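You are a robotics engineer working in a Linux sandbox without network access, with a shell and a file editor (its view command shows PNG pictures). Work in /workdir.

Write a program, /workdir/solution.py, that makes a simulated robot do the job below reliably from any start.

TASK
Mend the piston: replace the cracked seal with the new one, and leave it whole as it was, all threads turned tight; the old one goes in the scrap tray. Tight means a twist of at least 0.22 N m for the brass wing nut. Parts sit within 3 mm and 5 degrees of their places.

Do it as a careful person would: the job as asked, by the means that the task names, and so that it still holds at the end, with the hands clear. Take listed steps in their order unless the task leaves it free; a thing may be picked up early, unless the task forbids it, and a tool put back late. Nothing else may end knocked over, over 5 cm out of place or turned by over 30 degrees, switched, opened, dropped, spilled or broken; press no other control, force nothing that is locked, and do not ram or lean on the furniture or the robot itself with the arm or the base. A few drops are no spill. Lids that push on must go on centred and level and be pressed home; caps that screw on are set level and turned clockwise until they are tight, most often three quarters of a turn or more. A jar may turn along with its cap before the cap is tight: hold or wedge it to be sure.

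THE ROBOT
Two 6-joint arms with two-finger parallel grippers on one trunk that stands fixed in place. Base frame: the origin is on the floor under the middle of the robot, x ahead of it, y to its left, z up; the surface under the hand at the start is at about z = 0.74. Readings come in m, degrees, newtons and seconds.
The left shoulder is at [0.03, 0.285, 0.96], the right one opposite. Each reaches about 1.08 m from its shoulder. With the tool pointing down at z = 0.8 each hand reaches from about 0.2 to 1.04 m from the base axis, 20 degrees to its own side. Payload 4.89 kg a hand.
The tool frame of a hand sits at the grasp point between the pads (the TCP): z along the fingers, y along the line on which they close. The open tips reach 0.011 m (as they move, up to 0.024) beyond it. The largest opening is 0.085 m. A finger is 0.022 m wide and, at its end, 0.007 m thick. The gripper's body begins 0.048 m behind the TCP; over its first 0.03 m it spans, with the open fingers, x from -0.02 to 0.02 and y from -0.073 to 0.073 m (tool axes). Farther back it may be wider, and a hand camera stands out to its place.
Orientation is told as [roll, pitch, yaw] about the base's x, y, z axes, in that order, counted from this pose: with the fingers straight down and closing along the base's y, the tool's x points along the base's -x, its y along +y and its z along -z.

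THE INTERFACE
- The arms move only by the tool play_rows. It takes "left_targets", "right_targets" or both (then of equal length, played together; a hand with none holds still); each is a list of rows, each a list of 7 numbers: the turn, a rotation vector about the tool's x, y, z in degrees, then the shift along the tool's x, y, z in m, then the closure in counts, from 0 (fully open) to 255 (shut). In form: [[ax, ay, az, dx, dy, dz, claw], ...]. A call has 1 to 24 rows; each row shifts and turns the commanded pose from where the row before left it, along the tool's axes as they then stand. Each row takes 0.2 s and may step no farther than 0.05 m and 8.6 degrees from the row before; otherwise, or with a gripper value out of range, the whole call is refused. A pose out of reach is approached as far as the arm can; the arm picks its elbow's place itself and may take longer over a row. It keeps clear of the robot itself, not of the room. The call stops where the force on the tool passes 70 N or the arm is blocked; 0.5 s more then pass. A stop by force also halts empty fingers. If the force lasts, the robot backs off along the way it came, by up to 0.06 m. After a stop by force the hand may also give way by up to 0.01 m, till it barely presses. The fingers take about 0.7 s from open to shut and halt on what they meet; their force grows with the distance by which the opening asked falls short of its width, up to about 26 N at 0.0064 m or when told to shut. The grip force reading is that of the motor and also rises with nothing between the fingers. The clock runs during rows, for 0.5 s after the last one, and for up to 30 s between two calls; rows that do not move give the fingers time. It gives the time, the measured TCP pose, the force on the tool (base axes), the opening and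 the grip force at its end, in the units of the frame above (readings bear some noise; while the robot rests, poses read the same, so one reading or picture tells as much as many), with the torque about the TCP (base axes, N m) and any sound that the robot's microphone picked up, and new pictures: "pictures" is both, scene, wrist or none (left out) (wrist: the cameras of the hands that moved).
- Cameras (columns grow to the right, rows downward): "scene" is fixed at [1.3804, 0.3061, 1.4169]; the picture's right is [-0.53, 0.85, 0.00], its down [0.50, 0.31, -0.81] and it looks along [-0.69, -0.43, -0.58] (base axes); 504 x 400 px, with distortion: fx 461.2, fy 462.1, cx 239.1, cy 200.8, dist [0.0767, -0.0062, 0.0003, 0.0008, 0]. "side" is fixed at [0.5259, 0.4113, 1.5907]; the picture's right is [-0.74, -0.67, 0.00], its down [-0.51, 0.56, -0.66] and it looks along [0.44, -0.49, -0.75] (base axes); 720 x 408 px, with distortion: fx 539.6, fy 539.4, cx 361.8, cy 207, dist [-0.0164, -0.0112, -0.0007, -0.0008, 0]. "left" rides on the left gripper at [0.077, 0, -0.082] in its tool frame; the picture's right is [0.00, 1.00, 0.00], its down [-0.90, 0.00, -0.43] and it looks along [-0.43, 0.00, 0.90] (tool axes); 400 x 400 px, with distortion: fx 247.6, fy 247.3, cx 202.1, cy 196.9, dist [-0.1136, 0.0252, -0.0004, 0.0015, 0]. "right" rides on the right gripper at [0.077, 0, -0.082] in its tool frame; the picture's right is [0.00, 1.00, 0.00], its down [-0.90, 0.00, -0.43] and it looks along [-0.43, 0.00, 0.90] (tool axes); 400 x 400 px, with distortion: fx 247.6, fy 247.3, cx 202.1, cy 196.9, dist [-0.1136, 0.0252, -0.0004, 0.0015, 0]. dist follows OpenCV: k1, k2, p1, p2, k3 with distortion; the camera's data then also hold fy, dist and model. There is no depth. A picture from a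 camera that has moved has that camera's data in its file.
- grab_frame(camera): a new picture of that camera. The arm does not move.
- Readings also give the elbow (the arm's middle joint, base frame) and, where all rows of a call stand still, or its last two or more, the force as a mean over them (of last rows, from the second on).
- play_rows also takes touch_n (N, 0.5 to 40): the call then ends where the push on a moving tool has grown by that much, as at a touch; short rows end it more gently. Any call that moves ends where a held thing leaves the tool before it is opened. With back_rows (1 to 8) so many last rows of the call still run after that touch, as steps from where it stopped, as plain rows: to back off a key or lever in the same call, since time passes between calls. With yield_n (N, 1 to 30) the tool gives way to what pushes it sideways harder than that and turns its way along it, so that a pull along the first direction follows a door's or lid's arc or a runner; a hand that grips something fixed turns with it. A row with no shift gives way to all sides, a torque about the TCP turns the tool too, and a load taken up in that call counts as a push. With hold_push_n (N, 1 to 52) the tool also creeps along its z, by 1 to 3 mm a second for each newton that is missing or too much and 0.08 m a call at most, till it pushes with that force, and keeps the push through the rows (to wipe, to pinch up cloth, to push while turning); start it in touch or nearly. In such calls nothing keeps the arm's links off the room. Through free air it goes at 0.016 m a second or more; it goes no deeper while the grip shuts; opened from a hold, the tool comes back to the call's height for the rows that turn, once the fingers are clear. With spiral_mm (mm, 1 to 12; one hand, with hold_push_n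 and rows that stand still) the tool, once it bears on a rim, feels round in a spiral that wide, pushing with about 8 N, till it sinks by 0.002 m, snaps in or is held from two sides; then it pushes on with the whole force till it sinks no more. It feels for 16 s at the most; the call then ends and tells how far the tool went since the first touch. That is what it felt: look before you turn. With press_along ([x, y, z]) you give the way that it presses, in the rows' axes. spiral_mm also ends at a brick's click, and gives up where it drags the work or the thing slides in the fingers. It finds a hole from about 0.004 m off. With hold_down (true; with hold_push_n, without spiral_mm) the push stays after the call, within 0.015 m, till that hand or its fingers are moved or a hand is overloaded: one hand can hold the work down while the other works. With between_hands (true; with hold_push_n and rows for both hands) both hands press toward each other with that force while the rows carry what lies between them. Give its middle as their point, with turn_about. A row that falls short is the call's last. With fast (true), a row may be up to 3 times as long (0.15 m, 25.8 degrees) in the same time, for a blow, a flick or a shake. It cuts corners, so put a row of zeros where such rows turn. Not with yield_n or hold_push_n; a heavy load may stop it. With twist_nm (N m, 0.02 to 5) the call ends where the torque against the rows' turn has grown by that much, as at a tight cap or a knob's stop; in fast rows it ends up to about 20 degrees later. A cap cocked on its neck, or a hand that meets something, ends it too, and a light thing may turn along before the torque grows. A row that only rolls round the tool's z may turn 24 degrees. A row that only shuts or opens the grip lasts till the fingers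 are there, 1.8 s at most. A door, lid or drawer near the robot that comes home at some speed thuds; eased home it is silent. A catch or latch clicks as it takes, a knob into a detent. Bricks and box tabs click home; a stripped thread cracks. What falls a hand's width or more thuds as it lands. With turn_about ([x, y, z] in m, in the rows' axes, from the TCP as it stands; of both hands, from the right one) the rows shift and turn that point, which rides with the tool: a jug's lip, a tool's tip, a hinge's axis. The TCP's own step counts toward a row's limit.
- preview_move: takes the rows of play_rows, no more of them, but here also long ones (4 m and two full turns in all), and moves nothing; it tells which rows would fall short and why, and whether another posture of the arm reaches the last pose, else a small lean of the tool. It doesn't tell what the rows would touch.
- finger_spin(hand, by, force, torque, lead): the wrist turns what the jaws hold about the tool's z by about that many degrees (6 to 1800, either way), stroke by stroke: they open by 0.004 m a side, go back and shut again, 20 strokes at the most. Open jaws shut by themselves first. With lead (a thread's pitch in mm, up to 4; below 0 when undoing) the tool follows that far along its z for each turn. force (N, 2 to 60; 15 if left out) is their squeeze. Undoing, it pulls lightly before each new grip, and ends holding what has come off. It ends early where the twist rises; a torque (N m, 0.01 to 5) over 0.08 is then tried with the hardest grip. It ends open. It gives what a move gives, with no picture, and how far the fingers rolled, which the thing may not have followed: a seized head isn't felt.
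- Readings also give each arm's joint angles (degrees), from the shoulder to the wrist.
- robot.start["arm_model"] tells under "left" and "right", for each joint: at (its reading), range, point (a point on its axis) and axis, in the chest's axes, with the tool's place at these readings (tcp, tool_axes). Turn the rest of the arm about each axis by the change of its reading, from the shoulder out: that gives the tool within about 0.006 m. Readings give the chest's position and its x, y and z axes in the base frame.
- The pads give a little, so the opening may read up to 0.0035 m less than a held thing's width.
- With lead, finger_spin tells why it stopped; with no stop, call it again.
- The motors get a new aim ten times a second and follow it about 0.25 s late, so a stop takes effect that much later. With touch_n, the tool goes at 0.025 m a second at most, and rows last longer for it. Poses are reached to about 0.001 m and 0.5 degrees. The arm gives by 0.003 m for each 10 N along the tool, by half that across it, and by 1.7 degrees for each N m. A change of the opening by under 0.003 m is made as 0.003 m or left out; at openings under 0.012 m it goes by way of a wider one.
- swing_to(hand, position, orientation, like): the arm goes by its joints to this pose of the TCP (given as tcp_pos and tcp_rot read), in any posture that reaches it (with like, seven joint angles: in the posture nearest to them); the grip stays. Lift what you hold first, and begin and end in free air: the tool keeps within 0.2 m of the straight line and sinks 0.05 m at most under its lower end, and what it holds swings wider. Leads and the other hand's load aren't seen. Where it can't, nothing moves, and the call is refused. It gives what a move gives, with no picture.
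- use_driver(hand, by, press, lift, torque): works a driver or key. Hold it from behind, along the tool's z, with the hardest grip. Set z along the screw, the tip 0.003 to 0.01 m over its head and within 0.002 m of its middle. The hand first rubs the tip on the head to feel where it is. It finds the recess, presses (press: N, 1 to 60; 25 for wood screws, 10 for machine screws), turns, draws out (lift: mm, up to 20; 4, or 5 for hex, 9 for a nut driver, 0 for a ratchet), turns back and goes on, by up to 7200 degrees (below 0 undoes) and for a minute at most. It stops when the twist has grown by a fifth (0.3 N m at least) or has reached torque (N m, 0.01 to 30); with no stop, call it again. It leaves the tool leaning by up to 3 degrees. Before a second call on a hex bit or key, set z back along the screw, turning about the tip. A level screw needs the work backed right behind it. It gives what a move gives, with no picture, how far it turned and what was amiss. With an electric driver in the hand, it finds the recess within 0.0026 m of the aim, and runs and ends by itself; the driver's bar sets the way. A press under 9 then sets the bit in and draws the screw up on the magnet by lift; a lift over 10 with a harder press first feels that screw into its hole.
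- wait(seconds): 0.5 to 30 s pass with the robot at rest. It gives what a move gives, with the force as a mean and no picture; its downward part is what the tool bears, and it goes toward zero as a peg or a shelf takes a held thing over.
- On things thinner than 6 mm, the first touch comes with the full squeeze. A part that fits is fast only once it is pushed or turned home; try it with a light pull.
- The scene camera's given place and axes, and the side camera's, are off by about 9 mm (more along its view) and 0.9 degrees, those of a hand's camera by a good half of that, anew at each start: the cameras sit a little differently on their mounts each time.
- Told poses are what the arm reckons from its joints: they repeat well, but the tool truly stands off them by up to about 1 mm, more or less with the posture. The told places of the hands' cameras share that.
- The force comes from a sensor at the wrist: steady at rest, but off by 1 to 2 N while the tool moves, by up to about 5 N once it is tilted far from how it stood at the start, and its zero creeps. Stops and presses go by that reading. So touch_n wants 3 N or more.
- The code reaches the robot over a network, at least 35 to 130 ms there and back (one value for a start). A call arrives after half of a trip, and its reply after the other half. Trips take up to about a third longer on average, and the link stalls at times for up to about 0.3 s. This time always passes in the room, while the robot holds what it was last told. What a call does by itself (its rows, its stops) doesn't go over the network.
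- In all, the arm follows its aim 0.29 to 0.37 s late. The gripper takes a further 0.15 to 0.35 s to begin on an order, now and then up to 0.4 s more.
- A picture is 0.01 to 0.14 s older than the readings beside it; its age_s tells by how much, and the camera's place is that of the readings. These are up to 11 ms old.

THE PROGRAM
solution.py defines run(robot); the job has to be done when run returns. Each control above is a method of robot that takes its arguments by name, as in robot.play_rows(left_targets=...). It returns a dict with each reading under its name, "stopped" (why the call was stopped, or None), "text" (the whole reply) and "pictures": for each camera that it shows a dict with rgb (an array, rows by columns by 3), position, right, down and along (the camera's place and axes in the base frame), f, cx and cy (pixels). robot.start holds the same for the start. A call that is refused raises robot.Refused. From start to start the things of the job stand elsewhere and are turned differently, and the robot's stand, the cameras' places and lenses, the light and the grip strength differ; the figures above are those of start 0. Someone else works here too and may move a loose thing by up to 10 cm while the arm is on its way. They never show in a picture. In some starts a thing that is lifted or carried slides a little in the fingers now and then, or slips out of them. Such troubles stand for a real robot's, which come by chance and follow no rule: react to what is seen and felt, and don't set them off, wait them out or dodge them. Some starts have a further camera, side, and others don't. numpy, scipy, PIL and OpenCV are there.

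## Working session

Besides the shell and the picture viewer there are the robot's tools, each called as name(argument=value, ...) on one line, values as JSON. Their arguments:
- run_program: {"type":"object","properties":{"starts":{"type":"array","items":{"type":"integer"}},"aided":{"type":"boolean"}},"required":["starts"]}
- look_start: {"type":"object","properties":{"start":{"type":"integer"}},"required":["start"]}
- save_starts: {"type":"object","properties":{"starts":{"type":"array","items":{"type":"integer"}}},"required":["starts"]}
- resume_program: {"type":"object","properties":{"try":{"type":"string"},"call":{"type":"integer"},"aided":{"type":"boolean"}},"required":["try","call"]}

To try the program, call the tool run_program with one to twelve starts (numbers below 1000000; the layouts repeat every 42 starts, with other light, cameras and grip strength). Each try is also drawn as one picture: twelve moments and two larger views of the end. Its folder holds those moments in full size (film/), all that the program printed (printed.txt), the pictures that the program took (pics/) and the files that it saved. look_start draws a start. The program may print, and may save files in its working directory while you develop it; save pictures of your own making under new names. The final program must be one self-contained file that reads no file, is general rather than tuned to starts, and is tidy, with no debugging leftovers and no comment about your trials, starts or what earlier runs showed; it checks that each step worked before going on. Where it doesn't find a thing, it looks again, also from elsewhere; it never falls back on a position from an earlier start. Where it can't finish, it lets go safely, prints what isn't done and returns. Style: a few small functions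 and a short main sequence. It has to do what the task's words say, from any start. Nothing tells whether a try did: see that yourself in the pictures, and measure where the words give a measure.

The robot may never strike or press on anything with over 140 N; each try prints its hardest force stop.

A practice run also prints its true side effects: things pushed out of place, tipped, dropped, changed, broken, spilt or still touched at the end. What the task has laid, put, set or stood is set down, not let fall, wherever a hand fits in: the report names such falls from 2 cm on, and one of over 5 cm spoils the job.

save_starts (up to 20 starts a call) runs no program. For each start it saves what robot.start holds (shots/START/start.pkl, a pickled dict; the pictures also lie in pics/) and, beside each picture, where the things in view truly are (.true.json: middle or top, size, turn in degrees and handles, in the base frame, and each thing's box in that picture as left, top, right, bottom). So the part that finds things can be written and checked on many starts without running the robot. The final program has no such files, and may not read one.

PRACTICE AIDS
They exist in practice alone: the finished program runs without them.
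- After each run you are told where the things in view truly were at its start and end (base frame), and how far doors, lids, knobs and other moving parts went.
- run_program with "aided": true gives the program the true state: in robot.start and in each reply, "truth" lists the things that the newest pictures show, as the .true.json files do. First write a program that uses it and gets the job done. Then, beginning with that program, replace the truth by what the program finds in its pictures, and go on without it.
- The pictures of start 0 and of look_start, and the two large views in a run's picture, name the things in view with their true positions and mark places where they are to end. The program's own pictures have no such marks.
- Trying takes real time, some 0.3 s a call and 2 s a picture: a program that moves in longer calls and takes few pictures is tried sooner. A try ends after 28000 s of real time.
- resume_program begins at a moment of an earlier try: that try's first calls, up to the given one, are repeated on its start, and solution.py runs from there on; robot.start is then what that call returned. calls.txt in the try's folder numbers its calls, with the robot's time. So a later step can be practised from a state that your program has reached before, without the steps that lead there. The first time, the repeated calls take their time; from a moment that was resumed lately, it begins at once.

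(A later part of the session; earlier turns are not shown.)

View /workdir/v/off.png

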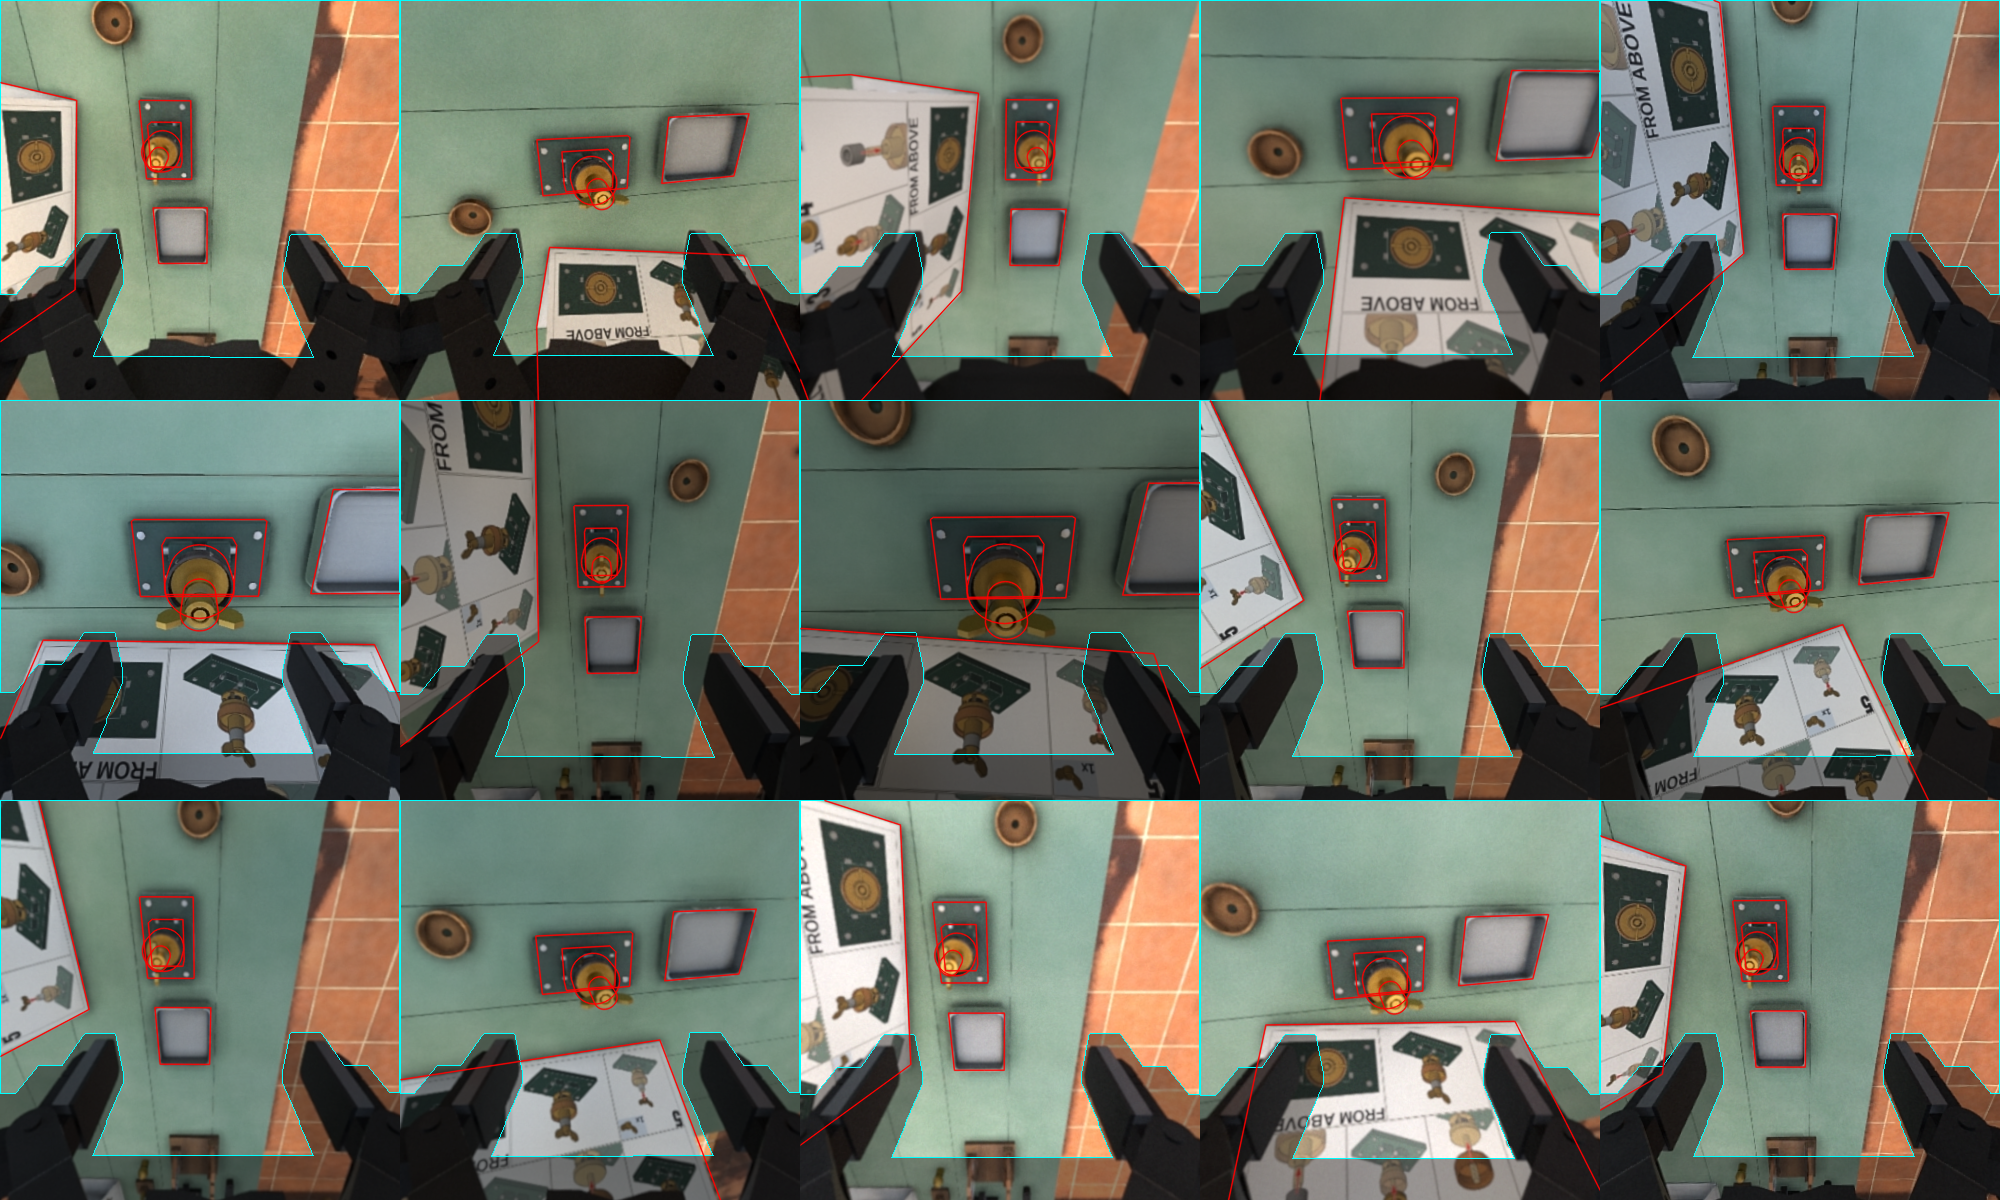

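```bash
cd /workdir && wc -l dev/*.py && cat dev/sol.py
```

```text
   57 dev/base.py
   36 dev/cal0.py
   20 dev/col.py
    7 dev/crop.py
   23 dev/e1.py
   20 dev/e2.py
   34 dev/e3.py
    6 dev/e4.py
   58 dev/e5.py
   24 dev/e6.py
   40 dev/e7.py
    6 dev/e8.py
   49 dev/off.py
   18 dev/off2.py
   28 dev/ov.py
  540 dev/sol.py
  966 total
"""Mend the pump piston: swap its cracked seal for the new one and screw it together again.

One hand does the work, guided by its own camera, which it first calibrates on the bolts of the
piston's plate. Lengths are in m, angles in degrees, and poses are 4 x 4 matrices in the base frame.
"""
from dataclasses import dataclass
from functools import cached_property
from itertools import product

import cv2
import numpy as np
from scipy.optimize import least_squares
from scipy.spatial.transform import Rotation

TABLE_Z, PLATE_Z, BOLT_Z, STUD_Z, CARRY_Z = 0.74, 0.751, 0.7533, 0.861, 0.915
THREAD_Z, PITCH = 0.8583, 0.0015  # the nut's underside where it meets the thread; rise per turn
TIGHT = 0.34  # N m, with a margin over the 0.22 asked for
FULLY_OPEN = 0.085
TILTS = (0, -10, 10, -20, 20, -25, -30, 30)  # about the closing axis; below 0 the camera is low
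STEEP_TILTS = (40, 50, 60, 65, 70)
TRIES = 8


class Failure(Exception):
    """The job cannot go on."""


class Slipped(Exception):
    """The held part has left the fingers."""


# ---------------------------------------------------------------------------------------- geometry

def pose(position=(0, 0, 0), yaw=0.0, tilt=0.0, roll=0.0):
    frame = np.eye(4)
    frame[:3, :3] = Rotation.from_euler('xyz', [roll, tilt, yaw], degrees=True).as_matrix()
    frame[:3, 3] = position
    return frame


def tool_pose(position, yaw, tilt=0.0, roll=0.0):
    return pose(position, yaw, tilt, roll) @ np.diag([-1.0, 1.0, -1.0, 1.0])


def moved(frame, points):
    return np.asarray(points) @ frame[:3, :3].T + frame[:3, 3]


def raised(frame, height):
    return pose((0, 0, height)) @ frame


def yaw_of(frame):
    return np.degrees(np.arctan2(-frame[0, 1], frame[1, 1]))


def wrap(angle, period=360):
    return (angle + period / 2) % period - period / 2


def grid(low, high, step=np.inf):
    """Points that fill a box; without a step, its corners."""
    axes = [np.unique(np.linspace(a, b, 2 + int(abs(b - a) / step))) for a, b in zip(low, high)]
    return np.array(list(product(*axes)))


def rings(*circles):
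    """Points on level circles about the z axis, each given as (radius, height)."""
    angles = np.radians(np.arange(0, 360, 10))
    return np.vstack([np.c_[r * np.cos(angles), r * np.sin(angles), np.full(36, z)] for r, z in circles])


# ------------------------------------------------------------------------------------------ things

@dataclass(eq=False)
class Thing:
    """A rigid shape with its origin in the middle of its underside."""
    name: str
    colour: str
    pieces: list  # convex sets of points
    period: int = 0  # the turn after which it looks the same when upright; 0 if it is round
    rests: tuple = (0,)  # the rolls about its x axis at which it can lie
    bore: tuple = ()  # heights of the lower and upper mouth of its hole
    normals: np.ndarray = None  # given for mirror-like steel, which shows only where it faces the sky
    seat: float = 0.0  # height of its underside on the piston
    grip: float = 0.002  # height of the fingertips on it when it is upright
    waist: float = 0.0  # height at which it is gripped when it is not

    @cached_property
    def points(self):
        return np.vstack(self.pieces)

    @cached_property
    def size(self):
        return np.ptp(self.points, axis=0).max()

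    def resting(self, x, y, yaw, roll, surface):
        frame = pose(yaw=yaw, roll=roll)
        points = moved(frame, self.points)
        middle = moved(frame, (0, 0, self.points[:, 2].max() / 2))
        frame[:3, 3] = x - middle[0], y - middle[1], surface - points[:, 2].min(initial=0)
        return frame


def seal(name, colour):
    return Thing(name, colour, [rings((0.025, 0), (0.027, 0.018))], rests=(0, 83, 180), bore=(0, 0.004),
                 seat=0.802, waist=0.009)


def wing(side):
    outline = [(9.6, 2.8), (21.9, 8.5), (26, 16.5), (26, 21.6), (21, 24.5), (12.6, 19), (10, 13.8)]
    return np.array([(side * r, y, z) for r, z in outline for y in (-2, 2)]) / 1000


def leaflet_points():
    """The front of the leaning board and the two ends of its stand."""
    slices = [(z, -0.0965 + 0.21 * z, 0.0965 - 0.51 * z) for z in np.linspace(0, 0.265, 25)]
    return np.vstack([grid((-0.21, front, z), (0.21, front, z), 0.012) for z, _, front in slices]
                     + [grid((x, back, z), (x, front, z), 0.02) for z, back, front in slices for x in (-0.21, 0.21)])


def rim_points():
    points = grid((-0.064, -0.049, 0.028), (0.064, 0.049, 0.028), 0.005)
    return points[(abs(points[:, 0]) > 0.063) | (abs(points[:, 1]) > 0.048)]


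OLD_SEAL, NEW_SEAL = seal('cracked seal', 'black'), seal('new seal', 'brown')
FOLLOWER = Thing('follower', 'brass', [rings((0.023, 0), (0.023, 0.005)), rings((0.012, 0.005), (0.012, 0.028))],
                 rests=(0, 115, 180), bore=(0, 0.028), seat=0.806, grip=0.015, waist=0.006)
SPACER = Thing('spacer', 'steel', [rings((0.0105, 0), (0.0105, 0.016), (0.0105, 0.016))], rests=(0, 90),
               bore=(0, 0.016), normals=rings((1, 0), (1, 0), (0, 1)), seat=0.834, waist=0.008)
NUT = Thing('wing nut', 'brass', [rings((0.01, 0), (0.01, 0.012)), wing(1), wing(-1)], period=180,
            rests=(0, 90, 122), bore=(0, 0.012), seat=0.85, waist=0.019)
PISTON = Thing('piston', 'piston', [grid((-0.065, -0.04, 0), (0.065, 0.04, PLATE_Z - TABLE_Z), 0.006),
                                    grid((-0.033, -0.024, 0.01), (0.033, 0.024, 0.04), 0.012),
                                    rings(*[(0.027, z) for z in (0.05, 0.065, 0.08)]),
                                    rings(*[(0.012, z) for z in (0.09, 0.105, STUD_Z - TABLE_Z)])], period=180)
TRAY = Thing('scrap tray', 'neutral', [rim_points()], period=180)
LEAFLET = Thing('leaflet', 'print', [leaflet_points()], period=360)
BOLTS = grid((-0.057, -0.027, BOLT_Z - TABLE_Z), (0.057, 0.027, BOLT_Z - TABLE_Z))


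# ------------------------------------------------------------------------------------------ vision

def ramp(value, low, high):
    return np.clip((value - low) / (high - low), 0, 1)


def blobs(mask, least):
    """The patches of a mask that have at least so many pixels, largest first, as lists of pixels."""
    count, labels, stats, _ = cv2.connectedComponentsWithStats((mask > 0.5).astype(np.uint8))
    order = sorted(range(1, count), key=lambda k: -stats[k, 4])
    return [np.argwhere(labels == k)[:, ::-1] for k in order if stats[k, 4] >= least]


def paint(canvas, pixels, value):
    """Fill the convex hull of the pixels."""
    if len(pixels) > 2:
        hull = cv2.convexHull(np.round(np.clip(pixels, -3000, 3000) * 16).astype(np.int32))
        cv2.fillConvexPoly(canvas, hull, value, shift=4)
    return canvas


def colour_masks(rgb):
    """How much each pixel belongs to each colour, judged against the green of the table."""
    rgb = cv2.GaussianBlur(rgb.astype(np.float32), (0, 0), 0.7)
    r, g, b = rgb.transpose(2, 0, 1)
    green = (2 * g > 1.07 * (r + b)) & (g > r) & (g > 40)
    r, g, b = (rgb / np.median(rgb[green] if green.any() else rgb[g >= 0] + 1, axis=0)).transpose(2, 0, 1)
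    light = (r + g + b) / 3
    warm, yellow = (r - g) / (light + 0.1), (g - b) / (light + 0.1)
    neutral = ramp(warm - yellow, 0.1, 0.2) * (yellow < 0.06) * (warm < 0.4)
    masks = {'table': (abs(warm) < 0.1) * (abs(yellow) < 0.15) * (light > 0.35),
             'brass': ramp(yellow, 0.15, 0.3) * (yellow > 0.6 * warm) * ramp(light, 0.2, 0.35),
             'brown': ramp(warm, 0.2, 0.35) * (yellow < 0.62 * warm) * (yellow > 0.1 * warm),
             'black': ramp(light, 0.5, 0.38) * ramp(warm - yellow, 0.02, 0.1) * (yellow < 0.06),
             'steel': neutral * ramp(light, 0.6, 0.8),
             'neutral': neutral}
    masks['print'] = np.zeros(g.shape, np.float32)
    for sheet in blobs(masks['steel'], 6000):
        paint(masks['print'], sheet, 1)
    masks['piston'] = np.maximum(ramp(light, 0.7, 0.55), masks['brass']) * (1 - masks['print'])
    return {name: mask.astype(np.float32) for name, mask in masks.items()}


class View:
    """An undistorted picture of a hand's camera, sorted into colours."""

    def __init__(self, picture, mount):
        self.focal = np.array([picture['f'], picture.get('fy', picture['f'])])
        self.centre = np.array([picture['cx'], picture['cy']])
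        lens = np.vstack([np.c_[np.diag(self.focal), self.centre], (0, 0, 1)])
        self.masks = colour_masks(cv2.undistort(picture['rgb'], lens, np.array(picture.get('dist', [0.0] * 5))))
        self.told = np.eye(4)
        self.told[:3] = np.transpose([picture[key] for key in ('right', 'down', 'along', 'position')])
        self.camera = self.told @ mount
        self.seen = np.ones_like(self.masks['table'])
        green = np.vstack(blobs(self.masks['table'], 2000) + [np.empty((0, 2), int)])
        self.table = paint(np.zeros_like(self.seen), green, 1)

    def project(self, points):
        """Pixels of those points that lie in front of the camera."""
        local = (points - self.camera[:3, 3]) @ self.camera[:3, :3]
        local = local[local[:, 2] > 0.01]
        return local[:, :2] / local[:, 2:] * self.focal + self.centre

    def on_level(self, pixels, height):
        """Where the rays through these pixels meet a level plane."""
        pixels = np.atleast_2d(pixels)
        rays = np.c_[(pixels - self.centre) / self.focal, np.ones(len(pixels))] @ self.camera[:3, :3].T
        return self.camera[:3, 3] + rays * (height - self.camera[2, 3]) / np.minimum(rays[:, 2:], -0.1)

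    def hide(self, pieces, border=3):
        """Leave out the pixels that these convex pieces cover."""
        cover = np.zeros_like(self.seen)
        for piece in pieces:
            paint(cover, self.project(piece), 1)
        self.seen = self.seen * (1 - cv2.dilate(cover, np.ones((2 * border + 1,) * 2)))

    def outline(self, thing, frame):
        """The pixels of a thing's pieces and of the visible mouth of its hole."""
        toward = self.camera[:3, 3] - frame[:3, 3]
        toward /= np.linalg.norm(toward)
        pieces = thing.pieces
        if thing.normals is not None:
            normals = thing.normals @ frame[:3, :3].T
            pieces = [thing.points[2 * (normals @ toward) * np.maximum(normals[:, 2], 0) > toward[2]]]
        mouth = rings((0.0055, thing.bore[int(toward @ frame[:3, 2] > 0)])) if thing.bore else np.empty((0, 3))
        return [self.project(moved(frame, piece)) for piece in pieces], self.project(moved(frame, mouth))

    def overlap(self, thing, frame):
        """Pixels on which a thing at this pose and the picture agree, and pixels that either claims."""
        pieces, mouth = self.outline(thing, frame)
        pixels = np.vstack(pieces)
        if len(pixels) < 3:
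            return 0.0, 0.0
        border = 3 + 0.1 * np.ptp(pixels, axis=0).max()
        low, high = np.clip([pixels.min(0) - border, pixels.max(0) + border + 2], 0, self.seen.shape[::-1]).astype(int)
        if (high - low).min() < 2:
            return 0.0, 0.0
        canvas = np.zeros(2 * (high - low)[::-1], np.float32)
        for piece, value in zip(pieces + [mouth], [1] * len(pieces) + [0]):
            paint(canvas, 2 * (piece - low) + 0.5, value)
        shape = cv2.resize(canvas, None, fx=0.5, fy=0.5, interpolation=cv2.INTER_AREA)
        window = np.s_[low[1]:high[1], low[0]:high[0]]
        seen, mask = self.seen[window], self.masks[thing.colour][window]
        return float((np.minimum(shape, mask) * seen).sum()), float((np.maximum(shape, mask) * seen).sum())


def likeness(thing, frame, views):
    agreed, claimed = np.sum([view.overlap(thing, frame) for view in views], axis=0)
    return agreed / (claimed + 20)


def climb(score, start, steps):
    """Pattern search for the best score; returns it and where it is."""
    best, at, steps = score(start), np.array(start, float), np.array(steps, float)
    for _ in range(6):
        for _ in range(10):
            trials = [at + sign * step for step in np.diag(steps) if step.any() for sign in (1, -1)]
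            value, trial = max(((score(trial), trial) for trial in trials), key=lambda pair: pair[0])
            if value <= best:
                break
            best, at = value, trial
        steps /= 2
    return best, at


def guesses(thing, view, surface):
    """Rough resting places (x, y, yaw, roll, surface) of a thing, one set for each patch of its colour."""
    mask = view.masks[thing.colour] * view.seen * (1 if thing is LEAFLET else view.table)
    for patch in blobs(mask, 25)[:8]:
        x, y, _ = view.on_level(patch.mean(0), TABLE_Z + thing.points[:, 2].mean())[0]
        for roll in thing.rests:
            period = 360 if roll % 180 else thing.period
            for yaw in range(0, max(period, 1), 15):
                yield x, y, yaw, roll, surface((x, y))


def find(thing, views, surface=lambda xy: TABLE_Z, least=0.6):
    """The resting pose at which a thing best explains the views, or None if it is not in them."""
    def score(place):
        return likeness(thing, thing.resting(*place), views)

    ranked = sorted(guesses(thing, views[0], surface), key=score, reverse=True)
    starts = [place for roll in thing.rests for place in [p for p in ranked if p[3] == roll][:3]]
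    fits = [climb(score, place, (thing.size / 12, thing.size / 12, 10 * bool(thing.period or place[3] % 180), 0, 0))
            for place in starts]
    best, place = max(fits, key=lambda fit: fit[0], default=(0, None))
    return thing.resting(*place) if best >= least else None


def bolt_pixels(view, plate, gate):
    """Pairs of a bolt's number and the middle of the bright spot that lies where it is expected."""
    mask = view.masks['steel']
    spots = [np.average(spot, axis=0, weights=mask[spot[:, 1], spot[:, 0]])
             for spot in blobs(mask * view.seen, 8) if len(spot) < 250]
    for number, expected in enumerate(view.project(moved(plate, BOLTS))):
        near = [spot for spot in spots if np.linalg.norm(spot - expected) < gate]
        if near:
            yield number, min(near, key=lambda spot: np.linalg.norm(spot - expected))


def calibrate(views, plate):
    """Solve for the camera's true place on the hand and the plate's pose; returns both, or None."""
    def unpack(values):
        mount = pose(values[:3] / 1000, *values[3:6])
        for view in views:
            view.camera = view.told @ mount
        return mount, plate @ pose((*values[6:8] / 1000, 0), values[8])

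    def errors(values):
        bolts = moved(unpack(values)[1], BOLTS)
        misses = [view.project(bolts)[number] - pixel for view, number, pixel in sightings]
        return np.concatenate(misses + [values[:3] / 30, values[3:6] / 3])

    values = np.zeros(9)
    for gate in (16, 8, 3):
        sightings = [(view, *pair) for view in views for pair in bolt_pixels(view, unpack(values)[1], gate)]
        if len(sightings) < 9:
            return None
        values = least_squares(errors, values, loss='soft_l1', f_scale=0.5).x
    return unpack(values)


# -------------------------------------------------------------------------------------------- hand

def finger_reach(opening):
    """How far the fingertips stand beyond the TCP."""
    return np.interp(opening, (0.024, 0.04, 0.054, 0.07, FULLY_OPEN), (0.0238, 0.0226, 0.0206, 0.0168, 0.011))


def hand_blocks(opening):
    """Opposite corners of boxes that hold the fingertips, the fingers, the body and the camera."""
    half, tip = opening / 2, finger_reach(opening)
    finger = [(0.011, 0.008, tip - 0.022, tip), (0.012, 0.016, tip - 0.04, tip - 0.022), (0.018, 0.03, -0.05, tip - 0.04)]
    blocks = [[(-x, side * half, back), (x, side * (half + thick), front)]
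              for x, thick, back, front in finger for side in (-1, 1)]
    blocks += [[(-0.02, -0.073, -0.08), (0.02, 0.073, -0.048)], [(-0.04, -0.065, -0.2), (0.04, 0.065, -0.08)],
               [(0.04, -0.03, -0.125), (0.105, 0.03, -0.07)]]
    return np.sort(blocks, axis=1)


def claw_for(opening):
    return float(np.clip((FULLY_OPEN - opening) / 0.000334, 0, 255))


class Hand:
    """One arm. It keeps the pose last commanded (aim) beside the measured one (tool)."""

    def __init__(self, robot, side):
        self.robot, self.side, self.sign = robot, side, 1 if side == 'left' else -1
        self.shoulder = np.add(robot.start['chest position'], robot.start['arm_model'][side]['point'][0])
        self.mount, self.claw = np.eye(4), 0.0
        self.held, self.grip, self.held_width = None, None, 0.0
        self.read(robot.start)
        self.aim = self.tool

    def read(self, reply):
        roll, tilt, yaw = reply[self.side + '_tcp_rot']
        self.tool = tool_pose(reply[self.side + '_tcp_pos'], yaw, tilt, roll)
        self.lift, self.twist = reply[self.side + '_ft_force'][2], reply[self.side + '_moment'][2]
        self.width, self.stopped = reply[self.side + '_gripper_width'], reply.get('stopped') or ''

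    def heading(self, tool):
        """The direction of the upright plane in which the arm bends."""
        x, y, _ = moved(tool, (0, 0, -0.242)) - self.shoulder
        return np.degrees(np.arctan2(y, x) + self.sign * np.arcsin(min(0.134 / np.hypot(x, y), 1)))

    def coordinates(self, tool):
        """x, y, z, yaw and tilt, with the yaw counted the way the wrist can turn."""
        heading = self.heading(tool)
        return np.r_[tool[:3, 3], heading + wrap(yaw_of(tool) - heading), np.degrees(np.arcsin(tool[2, 0]))]

    def arm(self, tool):
        """Points along the arm from the wrist to the elbow, or None if it should not take this pose."""
        heading = self.heading(tool)
        left = np.array([-np.sin(np.radians(heading)), np.cos(np.radians(heading)), 0])
        link = np.cross(left, tool[:3, 2])
        link /= np.linalg.norm(link)
        wrist = moved(tool, (0, 0, -0.242))
        cuff = wrist + 0.1 * link + 0.134 * self.sign * left
        span = np.linalg.norm(cuff - self.shoulder)
        if not 0.3 < span < 0.808 or tool[:3, 0] @ link < -0.95 or self.sign * heading > 5:
            return None
        out, along = (cuff - self.shoulder) / span, (span ** 2 + 0.425 ** 2 - 0.392 ** 2) / (2 * span)
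        elbow = self.shoulder + along * out + np.sqrt(0.425 ** 2 - along ** 2) * np.cross(out, left)
        return np.vstack([wrist, np.linspace(wrist + 0.1 * link, cuff, 3), np.linspace(cuff, elbow, 7)[1:]])

    def overhead(self, tool):
        """The pose above this one from which the hand travels."""
        x, y, z, yaw, tilt = self.coordinates(tool)
        return tool_pose((x, y, max(z, CARRY_Z)), yaw, min(tilt, 30))

    def look(self):
        view = View(self.robot.grab_frame(camera=self.side)['pictures'][self.side], self.mount)
        view.hide([moved(self.tool, grid(*block)) for block in hand_blocks(self.width)[:-2]], border=6)
        return view

    def play(self, steps, **options):
        """Go through (pose, claw) steps; returns whether all were played."""
        for first in range(0, len(steps), 24):
            rows, start = [], self.aim
            for frame, self.claw in steps[first:first + 24]:
                change = np.linalg.solve(self.aim, frame)
                turn = Rotation.from_matrix(change[:3, :3]).as_rotvec(degrees=True)
                rows.append([*np.round([*turn, *change[:3, 3]], 7).tolist(), round(self.claw)])
                self.aim = frame
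            self.read(self.robot.play_rows(**{self.side + '_targets': rows}, **options))
            if 'line' in self.stopped:
                self.aim = raised(start, self.tool[2, 3] - start[2, 3])
            elif self.stopped or 'hold_push_n' in options:
                self.aim = self.tool
            if self.held and ('left the tool' in self.stopped or self.width < 0.6 * self.held_width):
                self.held = None
                raise Slipped
            if self.stopped:
                return False
        return True

    def path(self, *goals, step=0.035):
        steps, start = [], self.coordinates(self.aim)
        for end in map(self.coordinates, goals):
            count = np.ceil(max(np.linalg.norm((end - start)[:3]) / step, np.abs(end - start)[3:].sum() / 7.5) - 1e-3)
            steps += [(tool_pose(at[:3], *at[3:]), self.claw) for at in np.linspace(start, end, int(count) + 1)[1:]]
            start = end
        return steps

    def travel(self, goal):
        """Go to a pose in free air, over the top of everything unless it is close by."""
        for _ in range(3):
            change = np.abs(self.coordinates(goal) - self.coordinates(self.aim))
            way = [raised(self.aim, max(CARRY_Z - self.aim[2, 3], 0)), self.overhead(self.aim),
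                   self.overhead(goal), raised(goal, max(CARRY_Z - goal[2, 3], 0))]
            self.play(self.path(*(way if change[:2].max() > 0.02 or change[3:].max() > 20 else []), goal)
                      + [(goal, self.claw)])
            if np.linalg.norm(self.tool[:3, 3] - goal[:3, 3]) < 0.0025:
                return
            self.aim = self.tool
        raise Failure('the arm does not get where it is sent')

    def descend(self, height, touch=4):
        """Go straight down to a height or until something is touched; returns the height reached."""
        steps = self.path(raised(self.aim, height - self.aim[2, 3]), step=0.005)
        self.play(steps + [(steps[-1][0], self.claw)] if steps else [], touch_n=touch)
        return self.tool[2, 3]

    def rise(self):
        self.play(self.path(raised(self.aim, max(CARRY_Z - self.aim[2, 3], 0)), step=0.02))

    def open(self, opening):
        self.held = None
        self.play([(self.aim, claw_for(opening))])

    def shut(self):
        self.play([(self.aim, 255)])

    def hold(self, part, frame):
        self.held, self.grip, self.held_width = part, np.linalg.solve(self.tool, frame), self.width

    def draw_back(self):
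        """Fold the arm toward its shoulder in its own plane, out of the other arm's way."""
        heading = self.heading(self.aim)
        position = moved(pose(self.shoulder, heading), (0.3, -self.sign * 0.134, 0.17))
        self.play(self.path(tool_pose(position, heading)))


# ------------------------------------------------------------------------------------------- bench

class Bench:
    """The working hand and where things were last seen."""

    def __init__(self, robot):
        self.hand, self.idle = Hand(robot, 'left'), Hand(robot, 'right')
        self.places = {}
        self.edge = None  # outline of the table, as far as it has been seen
        self.thread = 0.0  # how far the nut had to turn to come off

    @property
    def stud(self):
        return self.places[PISTON][:2, 3]

    def within(self, thing, xy, inset=0.0):
        local = moved(np.linalg.inv(self.places[thing]), (*xy, TABLE_Z))
        return bool((abs(local[:2]) < thing.points[:, :2].max(0) - inset).all())

    def surface(self, xy):
        if self.within(PISTON, xy):
            return PLATE_Z
        return TABLE_Z + (0.004 if TRAY in self.places and self.within(TRAY, xy) else 0)

    def obstacles(self, but=()):
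        idle = self.idle.tool[:3, 3] + grid((-0.08, -0.08, -0.02), (0.08, 0.08, 0.28), 0.05)
        return np.vstack([idle] + [moved(frame, thing.points) for thing, frame in self.places.items() if thing not in but])

    def fits(self, tool, opening, margin, obstacles):
        """Whether the arm can take this pose with that much room around the hand."""
        arm = self.hand.arm(tool)
        if arm is None or self.hand.arm(self.hand.overhead(tool)) is None or arm[:, 2].min() < TABLE_Z + 0.075:
            return False
        blocks = hand_blocks(opening)
        body = blocks[2:] * tool[2, :3]
        if tool[2, 3] + body.min(1).sum(1).min() < TABLE_Z + 0.004:
            return False
        local = moved(np.linalg.inv(tool), obstacles)[:, None]
        gaps = np.linalg.norm(local - np.clip(local, blocks[:, 0], blocks[:, 1]), axis=2)
        return gaps.min() > margin and np.linalg.norm(obstacles[:, None] - arm, axis=2).min() > 0.072 + margin

    def look(self):
        """A view in which the leaflet's drawings and the piston's own parts are left out."""
        view = self.hand.look()
        view.hide([moved(self.places[thing], piece) for thing in (LEAFLET, PISTON) if thing in self.places
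                   for piece in thing.pieces])
        return view

    def go_above(self, xy, distance, yaw=0):
        """Point the camera at a place on the table, from about that yaw."""
        obstacles = self.obstacles()
        choices = sorted(product(range(-180, 180, 30), TILTS), key=lambda c: abs(c[0]) / 3 + abs(c[1]))
        for turn, tilt in choices:
            tool = tool_pose((*xy, TABLE_Z), yaw + turn, tilt) @ pose((0, 0, -distance))
            if self.fits(tool, FULLY_OPEN, 0.015, obstacles):
                self.hand.claw = 0
                self.hand.travel(tool)
                return True
        return False

    def search(self, thing):
        """Look for a thing where it was last, then all around the piston; returns whether it was found."""
        stops = [(self.places[thing][:2, 3], 0.2, 0)] if thing in self.places else []
        stops += [(self.stud + offset, 0.29, yaw) for offset, yaw in (
            ((-0.15, 0), 0), ((0.08, 0), -90), ((-0.1, 0), -90), ((0.05, 0.03), 90), ((-0.27, -0.1), 0), ((0.2, 0.05), 0))]
        for xy, distance, yaw in stops:
            if self.go_above(xy, distance, yaw):
                frame = find(thing, [self.look()], self.surface if thing.bore else lambda xy: TABLE_Z - 0.028)
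                if frame is not None and np.linalg.norm(frame[:2, 3] - self.stud) < 0.42:
                    self.places[thing] = frame
                    return True
        self.places.pop(thing, None)
        return False
```

```bash
cd /workdir && cat dev/base.py dev/e5.py dev/e6.py
```

```text
import numpy as np, cv2, pickle, json, time
from scipy.spatial.transform import Rotation as Rot
R0 = np.diag([-1., 1., -1.])
def rot_of(rpy): return Rot.from_euler('xyz', rpy, degrees=True).as_matrix() @ R0
def rpy_of(R): return Rot.from_matrix(R @ R0).as_euler('xyz', degrees=True)
def rv(v): return Rot.from_rotvec(np.radians(v)).as_matrix()
class Hand:
    def __init__(s, robot, side, claw=0):
        s.robot, s.side, s.claw = robot, side, claw
        s.take(robot.start); s.sync()
    def sync(s): s.cp, s.cR = s.p.copy(), s.R.copy()
    def take(s, r):
        s.r = r
        s.p = np.array(r[s.side + '_tcp_pos'], float); s.R = rot_of(r[s.side + '_tcp_rot'])
        s.F = np.array(r[s.side + '_ft_force'], float); s.M = np.array(r[s.side + '_moment'], float)
        s.w = r[s.side + '_gripper_width']; s.q = r[s.side + '_joint angles']
        return r
    def say(s, tag=''):
        extra = [l for l in s.r['text'].split('\n') if not l.startswith(('left', 'right', 'chest', 'time_s'))]
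        print(f"{tag:10s} t={s.r['time_s']:.1f} p={np.round(s.p,4)} e={np.round((s.p-s.cp)*1000,1)} rpy={np.round(rpy_of(s.R),1)} F={s.F} M={s.M} w={s.w} ff={s.r[s.side+'_finger_force']} q7={s.q[6]} stop={s.r['stopped']} {extra or ''}")
    def rows(s, rows, **kw):
        r = s.take(s.robot.play_rows(**{s.side + '_targets': [[float(v) for v in r] for r in rows]}, **kw))
        for x in rows:
            s.cp = s.cp + s.cR @ np.array(x[3:6]); s.cR = s.cR @ rv(x[:3])
        if r['stopped'] or 'hold_push_n' in kw or 'yield_n' in kw: s.sync()
        return r
    def plan(s, p, R, step=0.04, turn=8., n=None):
        w = Rot.from_matrix(s.cR.T @ R).as_rotvec(degrees=True); d = np.array(p) - s.cp
        n = n or max(1, int(np.ceil(max(np.linalg.norm(d) / step, np.linalg.norm(w) / turn))))
        return [[*(w / n), *((s.cR @ rv(w * k / n)).T @ d / n), s.claw] for k in range(n)]
    def move(s, p, R=None, step=0.04, turn=8., still=0, **kw):
        R = s.cR if R is None else R
        rows = s.plan(p, R, step, turn) + [[0] * 6 + [s.claw]] * still
        for k in range(0, len(rows), 24):
            r = s.rows(rows[k:k + 24], **kw)
            if r['stopped']: break
        return r
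    def by(s, d, **kw): return s.move(s.cp + np.array(d), **kw)
    def roll(s, deg, dz=0., per=22.5, **kw):
        n = int(np.ceil(abs(deg) / per))
        return s.rows([[0, 0, deg / n, 0, 0, dz / n, s.claw]] * n, **kw)
    def still(s, n=3, **kw): return s.rows([[0] * 6 + [s.claw]] * n, **kw)
    def grip(s, claw, **kw):
        s.claw = claw
        return s.rows([[0] * 6 + [claw]], **kw)
    def snap(s, name, cam=None):
        r = s.robot.grab_frame(camera=cam or s.side)
        pic = r['pictures'][cam or s.side]
        pickle.dump(dict(pic=pic, p=s.p, R=s.R, w=s.w, truth=r.get('truth'), side=s.side), open(name + '.pkl', 'wb'))
        cv2.imwrite(name + '.png', pic['rgb'][:, :, ::-1])
        return r
def down(yaw, pitch=0., roll=0.):
    return rv([0, 0, yaw]) @ rv([0, pitch, 0]) @ rv([roll, 0, 0]) @ R0
def truth(r, name):
    t = r.get('truth') or []
    for x in t:
        if x['name'] == name: return x
class Lost(Exception): pass
def rel(h, name, tag):
    r = h.snap(tag); t = truth(r, name)
    if t: print('   ', tag, 'in hand', np.round(h.R.T @ (np.array(t['centre']) - h.p) * 1000, 1), 'tilt', t['tilt'], 'yaw', t['yaw'], 'at', t['centre'])
    return t
def held(h, name):
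    if h.w < 0.01 or h.r['stopped'] and 'force' not in h.r['stopped']:
        h.say('LOST'); print(h.r['text']); h.still(); rel(h, name, 'lost'); raise Lost
def put(h, name, xy, z, opening):
    h.move([*xy, h.cp[2]], step=0.03); held(h, name)
    h.move([*xy, z + 0.004], step=0.03); held(h, name); rel(h, name, name[-3:] + '_put')
    h.by([0, 0, -0.012], step=0.002, touch_n=3)
    h.grip(opening); h.move([*xy, 0.92])
def pick(h, name, xy, z, opening):
    h.claw = opening
    h.move([*xy, 0.92], down(0)); t = truth(h.snap(name[-3:] + '_find'), name); print('   found', t)
    xy = t['centre'][:2]
    h.move([*xy, 0.85]); h.move([*xy, z], still=2); h.grip(255)
    h.move([*xy, 0.895], step=0.03); held(h, name)
def mount(h, name, c, ztop, zend, opening):
    h.move([*c, ztop + 0.006], step=0.03, still=2); held(h, name); rel(h, name, name[-3:] + '_over')
    h.move([*c, zend - 0.004], step=0.004, touch_n=4); h.say('mount')
    if opening is not None:
        h.grip(opening); h.move([*c, 0.92]); print('   ', truth(h.snap(name[-3:] + '_mounted'), name))
def run(robot):
    try: job(robot)
    except Lost: pass
def job(robot):
    c = np.array(truth(robot.start, 'brass wing nut')['centre'][:2]); ns = truth(robot.start, 'new seal')['centre'][:2]
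    tray = np.array(truth(robot.start, 'scrap')['top'][:2])
    h = Hand(robot, 'left')
    h.move([*c, 0.95], down(0)); h.claw = 60
    h.move([*c, 0.875], still=2); h.grip(255); h.roll(-90)
    Z = lambda cl: [0] * 6 + [cl]
    for k in range(15):
        h.rows([Z(60)] + [[0, 0, 22.5, 0, 0, 0, 60]] * 8 + [Z(255)] + [[0, 0, -22.5, 0, 0, -0.75e-3 / 8, 255]] * 8 + [[0, 0, 0, 0, 0, -0.002, 255], Z(255), Z(255)])
        if k > 9: h.say('pull%d' % k)
        if h.F[2] > -3: break
        h.by([0, 0, -0.002])
    h.move([*c, 0.895]); h.roll(90); held(h, 'brass wing nut')
    spots = [c + d for d in ([-0.15, 0.09], [-0.07, 0.11], [0.01, 0.11], [-0.15, 0.0], [-0.23, 0.09], [-0.23, 0.0])]
    spots = [s for s in spots if np.linalg.norm(s - ns) > 0.075]
    put(h, 'brass wing nut', spots[0], 0.765, 140)
    h.move([*c, 0.92]); h.move([*c, 0.859], still=2); h.grip(255); h.move([*c, 0.895], step=0.02); held(h, 'steel spacer')
    put(h, 'steel spacer', spots[1], 0.765, 140)
    h.move([*c, 0.92]); h.claw = 160; h.move([*c, 0.840], still=2); h.grip(255); h.move([*c, 0.904], step=0.02); held(h, 'brass follower')
    put(h, 'brass follower', spots[2], 0.774, 140)
    h.claw = 0
    u = tray - [0.06, 0.42]; yaw = np.degrees(np.arctan2(u[1], u[0]))
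    R = down(yaw, -28)
    h.move([*c, 0.92], R); h.move(np.array([*c, 0.809]) - R[:, 2] * 0.012, still=2); h.grip(255); h.say('seal'); h.by([0, 0, 0.07], step=0.02); held(h, 'cracked seal')
    h.move(np.array([*tray, 0.86]) - R[:, 2] * 0.012, step=0.03); held(h, 'cracked seal')
    h.move(np.array([*tray, 0.756]) - R[:, 2] * 0.012, step=0.02, touch_n=6); h.say('tray'); rel(h, 'cracked seal', 'tray')
    h.by([0, 0, -0.01], step=0.002, touch_n=3); h.say('tray'); h.grip(70); h.by([-0.0, 0, 0.06]); rel(h, 'cracked seal', 'tray2'); h.move([*c, 0.93], down(0))
    pick(h, 'new seal', ns, 0.763, 0); mount(h, 'new seal', c, 0.885, 0.825, 40)
    pick(h, 'brass follower', spots[2], 0.774, 140); h.by([0, 0, 0.01]); mount(h, 'brass follower', c, 0.896, 0.840, 160)
    pick(h, 'steel spacer', spots[1], 0.765, 140); mount(h, 'steel spacer', c, 0.887, 0.859, 140)
    pick(h, 'brass wing nut', spots[0], 0.765, 140); h.move([*c, 0.895], down(90)); mount(h, 'brass wing nut', c, 0.886, 0.88, None)
def run(robot):
    h = Hand(robot, 'left', 255)
    Z = lambda cl: [0] * 6 + [cl]
    h.say('start')
    h.by([0, 0, -0.0015], still=1); h.say('press')
    for k in range(4):
        h.roll(45, 0.75e-3 / 4); h.say('r')
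    h.by([0, 0, 0.004], still=1); h.say('pull'); print(truth(h.snap('a'), 'brass wing nut'))
    h.by([0, 0, -0.0025], still=1); h.say('back')
    for k in range(15):
        h.rows([Z(60)] + [[0, 0, -22.5, 0, 0, 0, 60]] * 8 + [Z(255)])
        if k < 9:
            h.roll(180, 0.75e-3)
        else:
            h.roll(180, 0.75e-3, per=7.5, twist_nm=0.12)
        h.say('turn%d' % k)
        if h.r['stopped']: break
    print(truth(h.snap('b'), 'brass wing nut'))
    h.still(); h.say('still')
    for k in range(14):
        h.roll(2); h.say('tight')
        if abs(h.M[2]) > 0.5: break
    print(truth(h.snap('c'), 'brass wing nut'))
    h.grip(60); h.by([0, 0, 0.05]); print(h.snap('d')['truth'])
```

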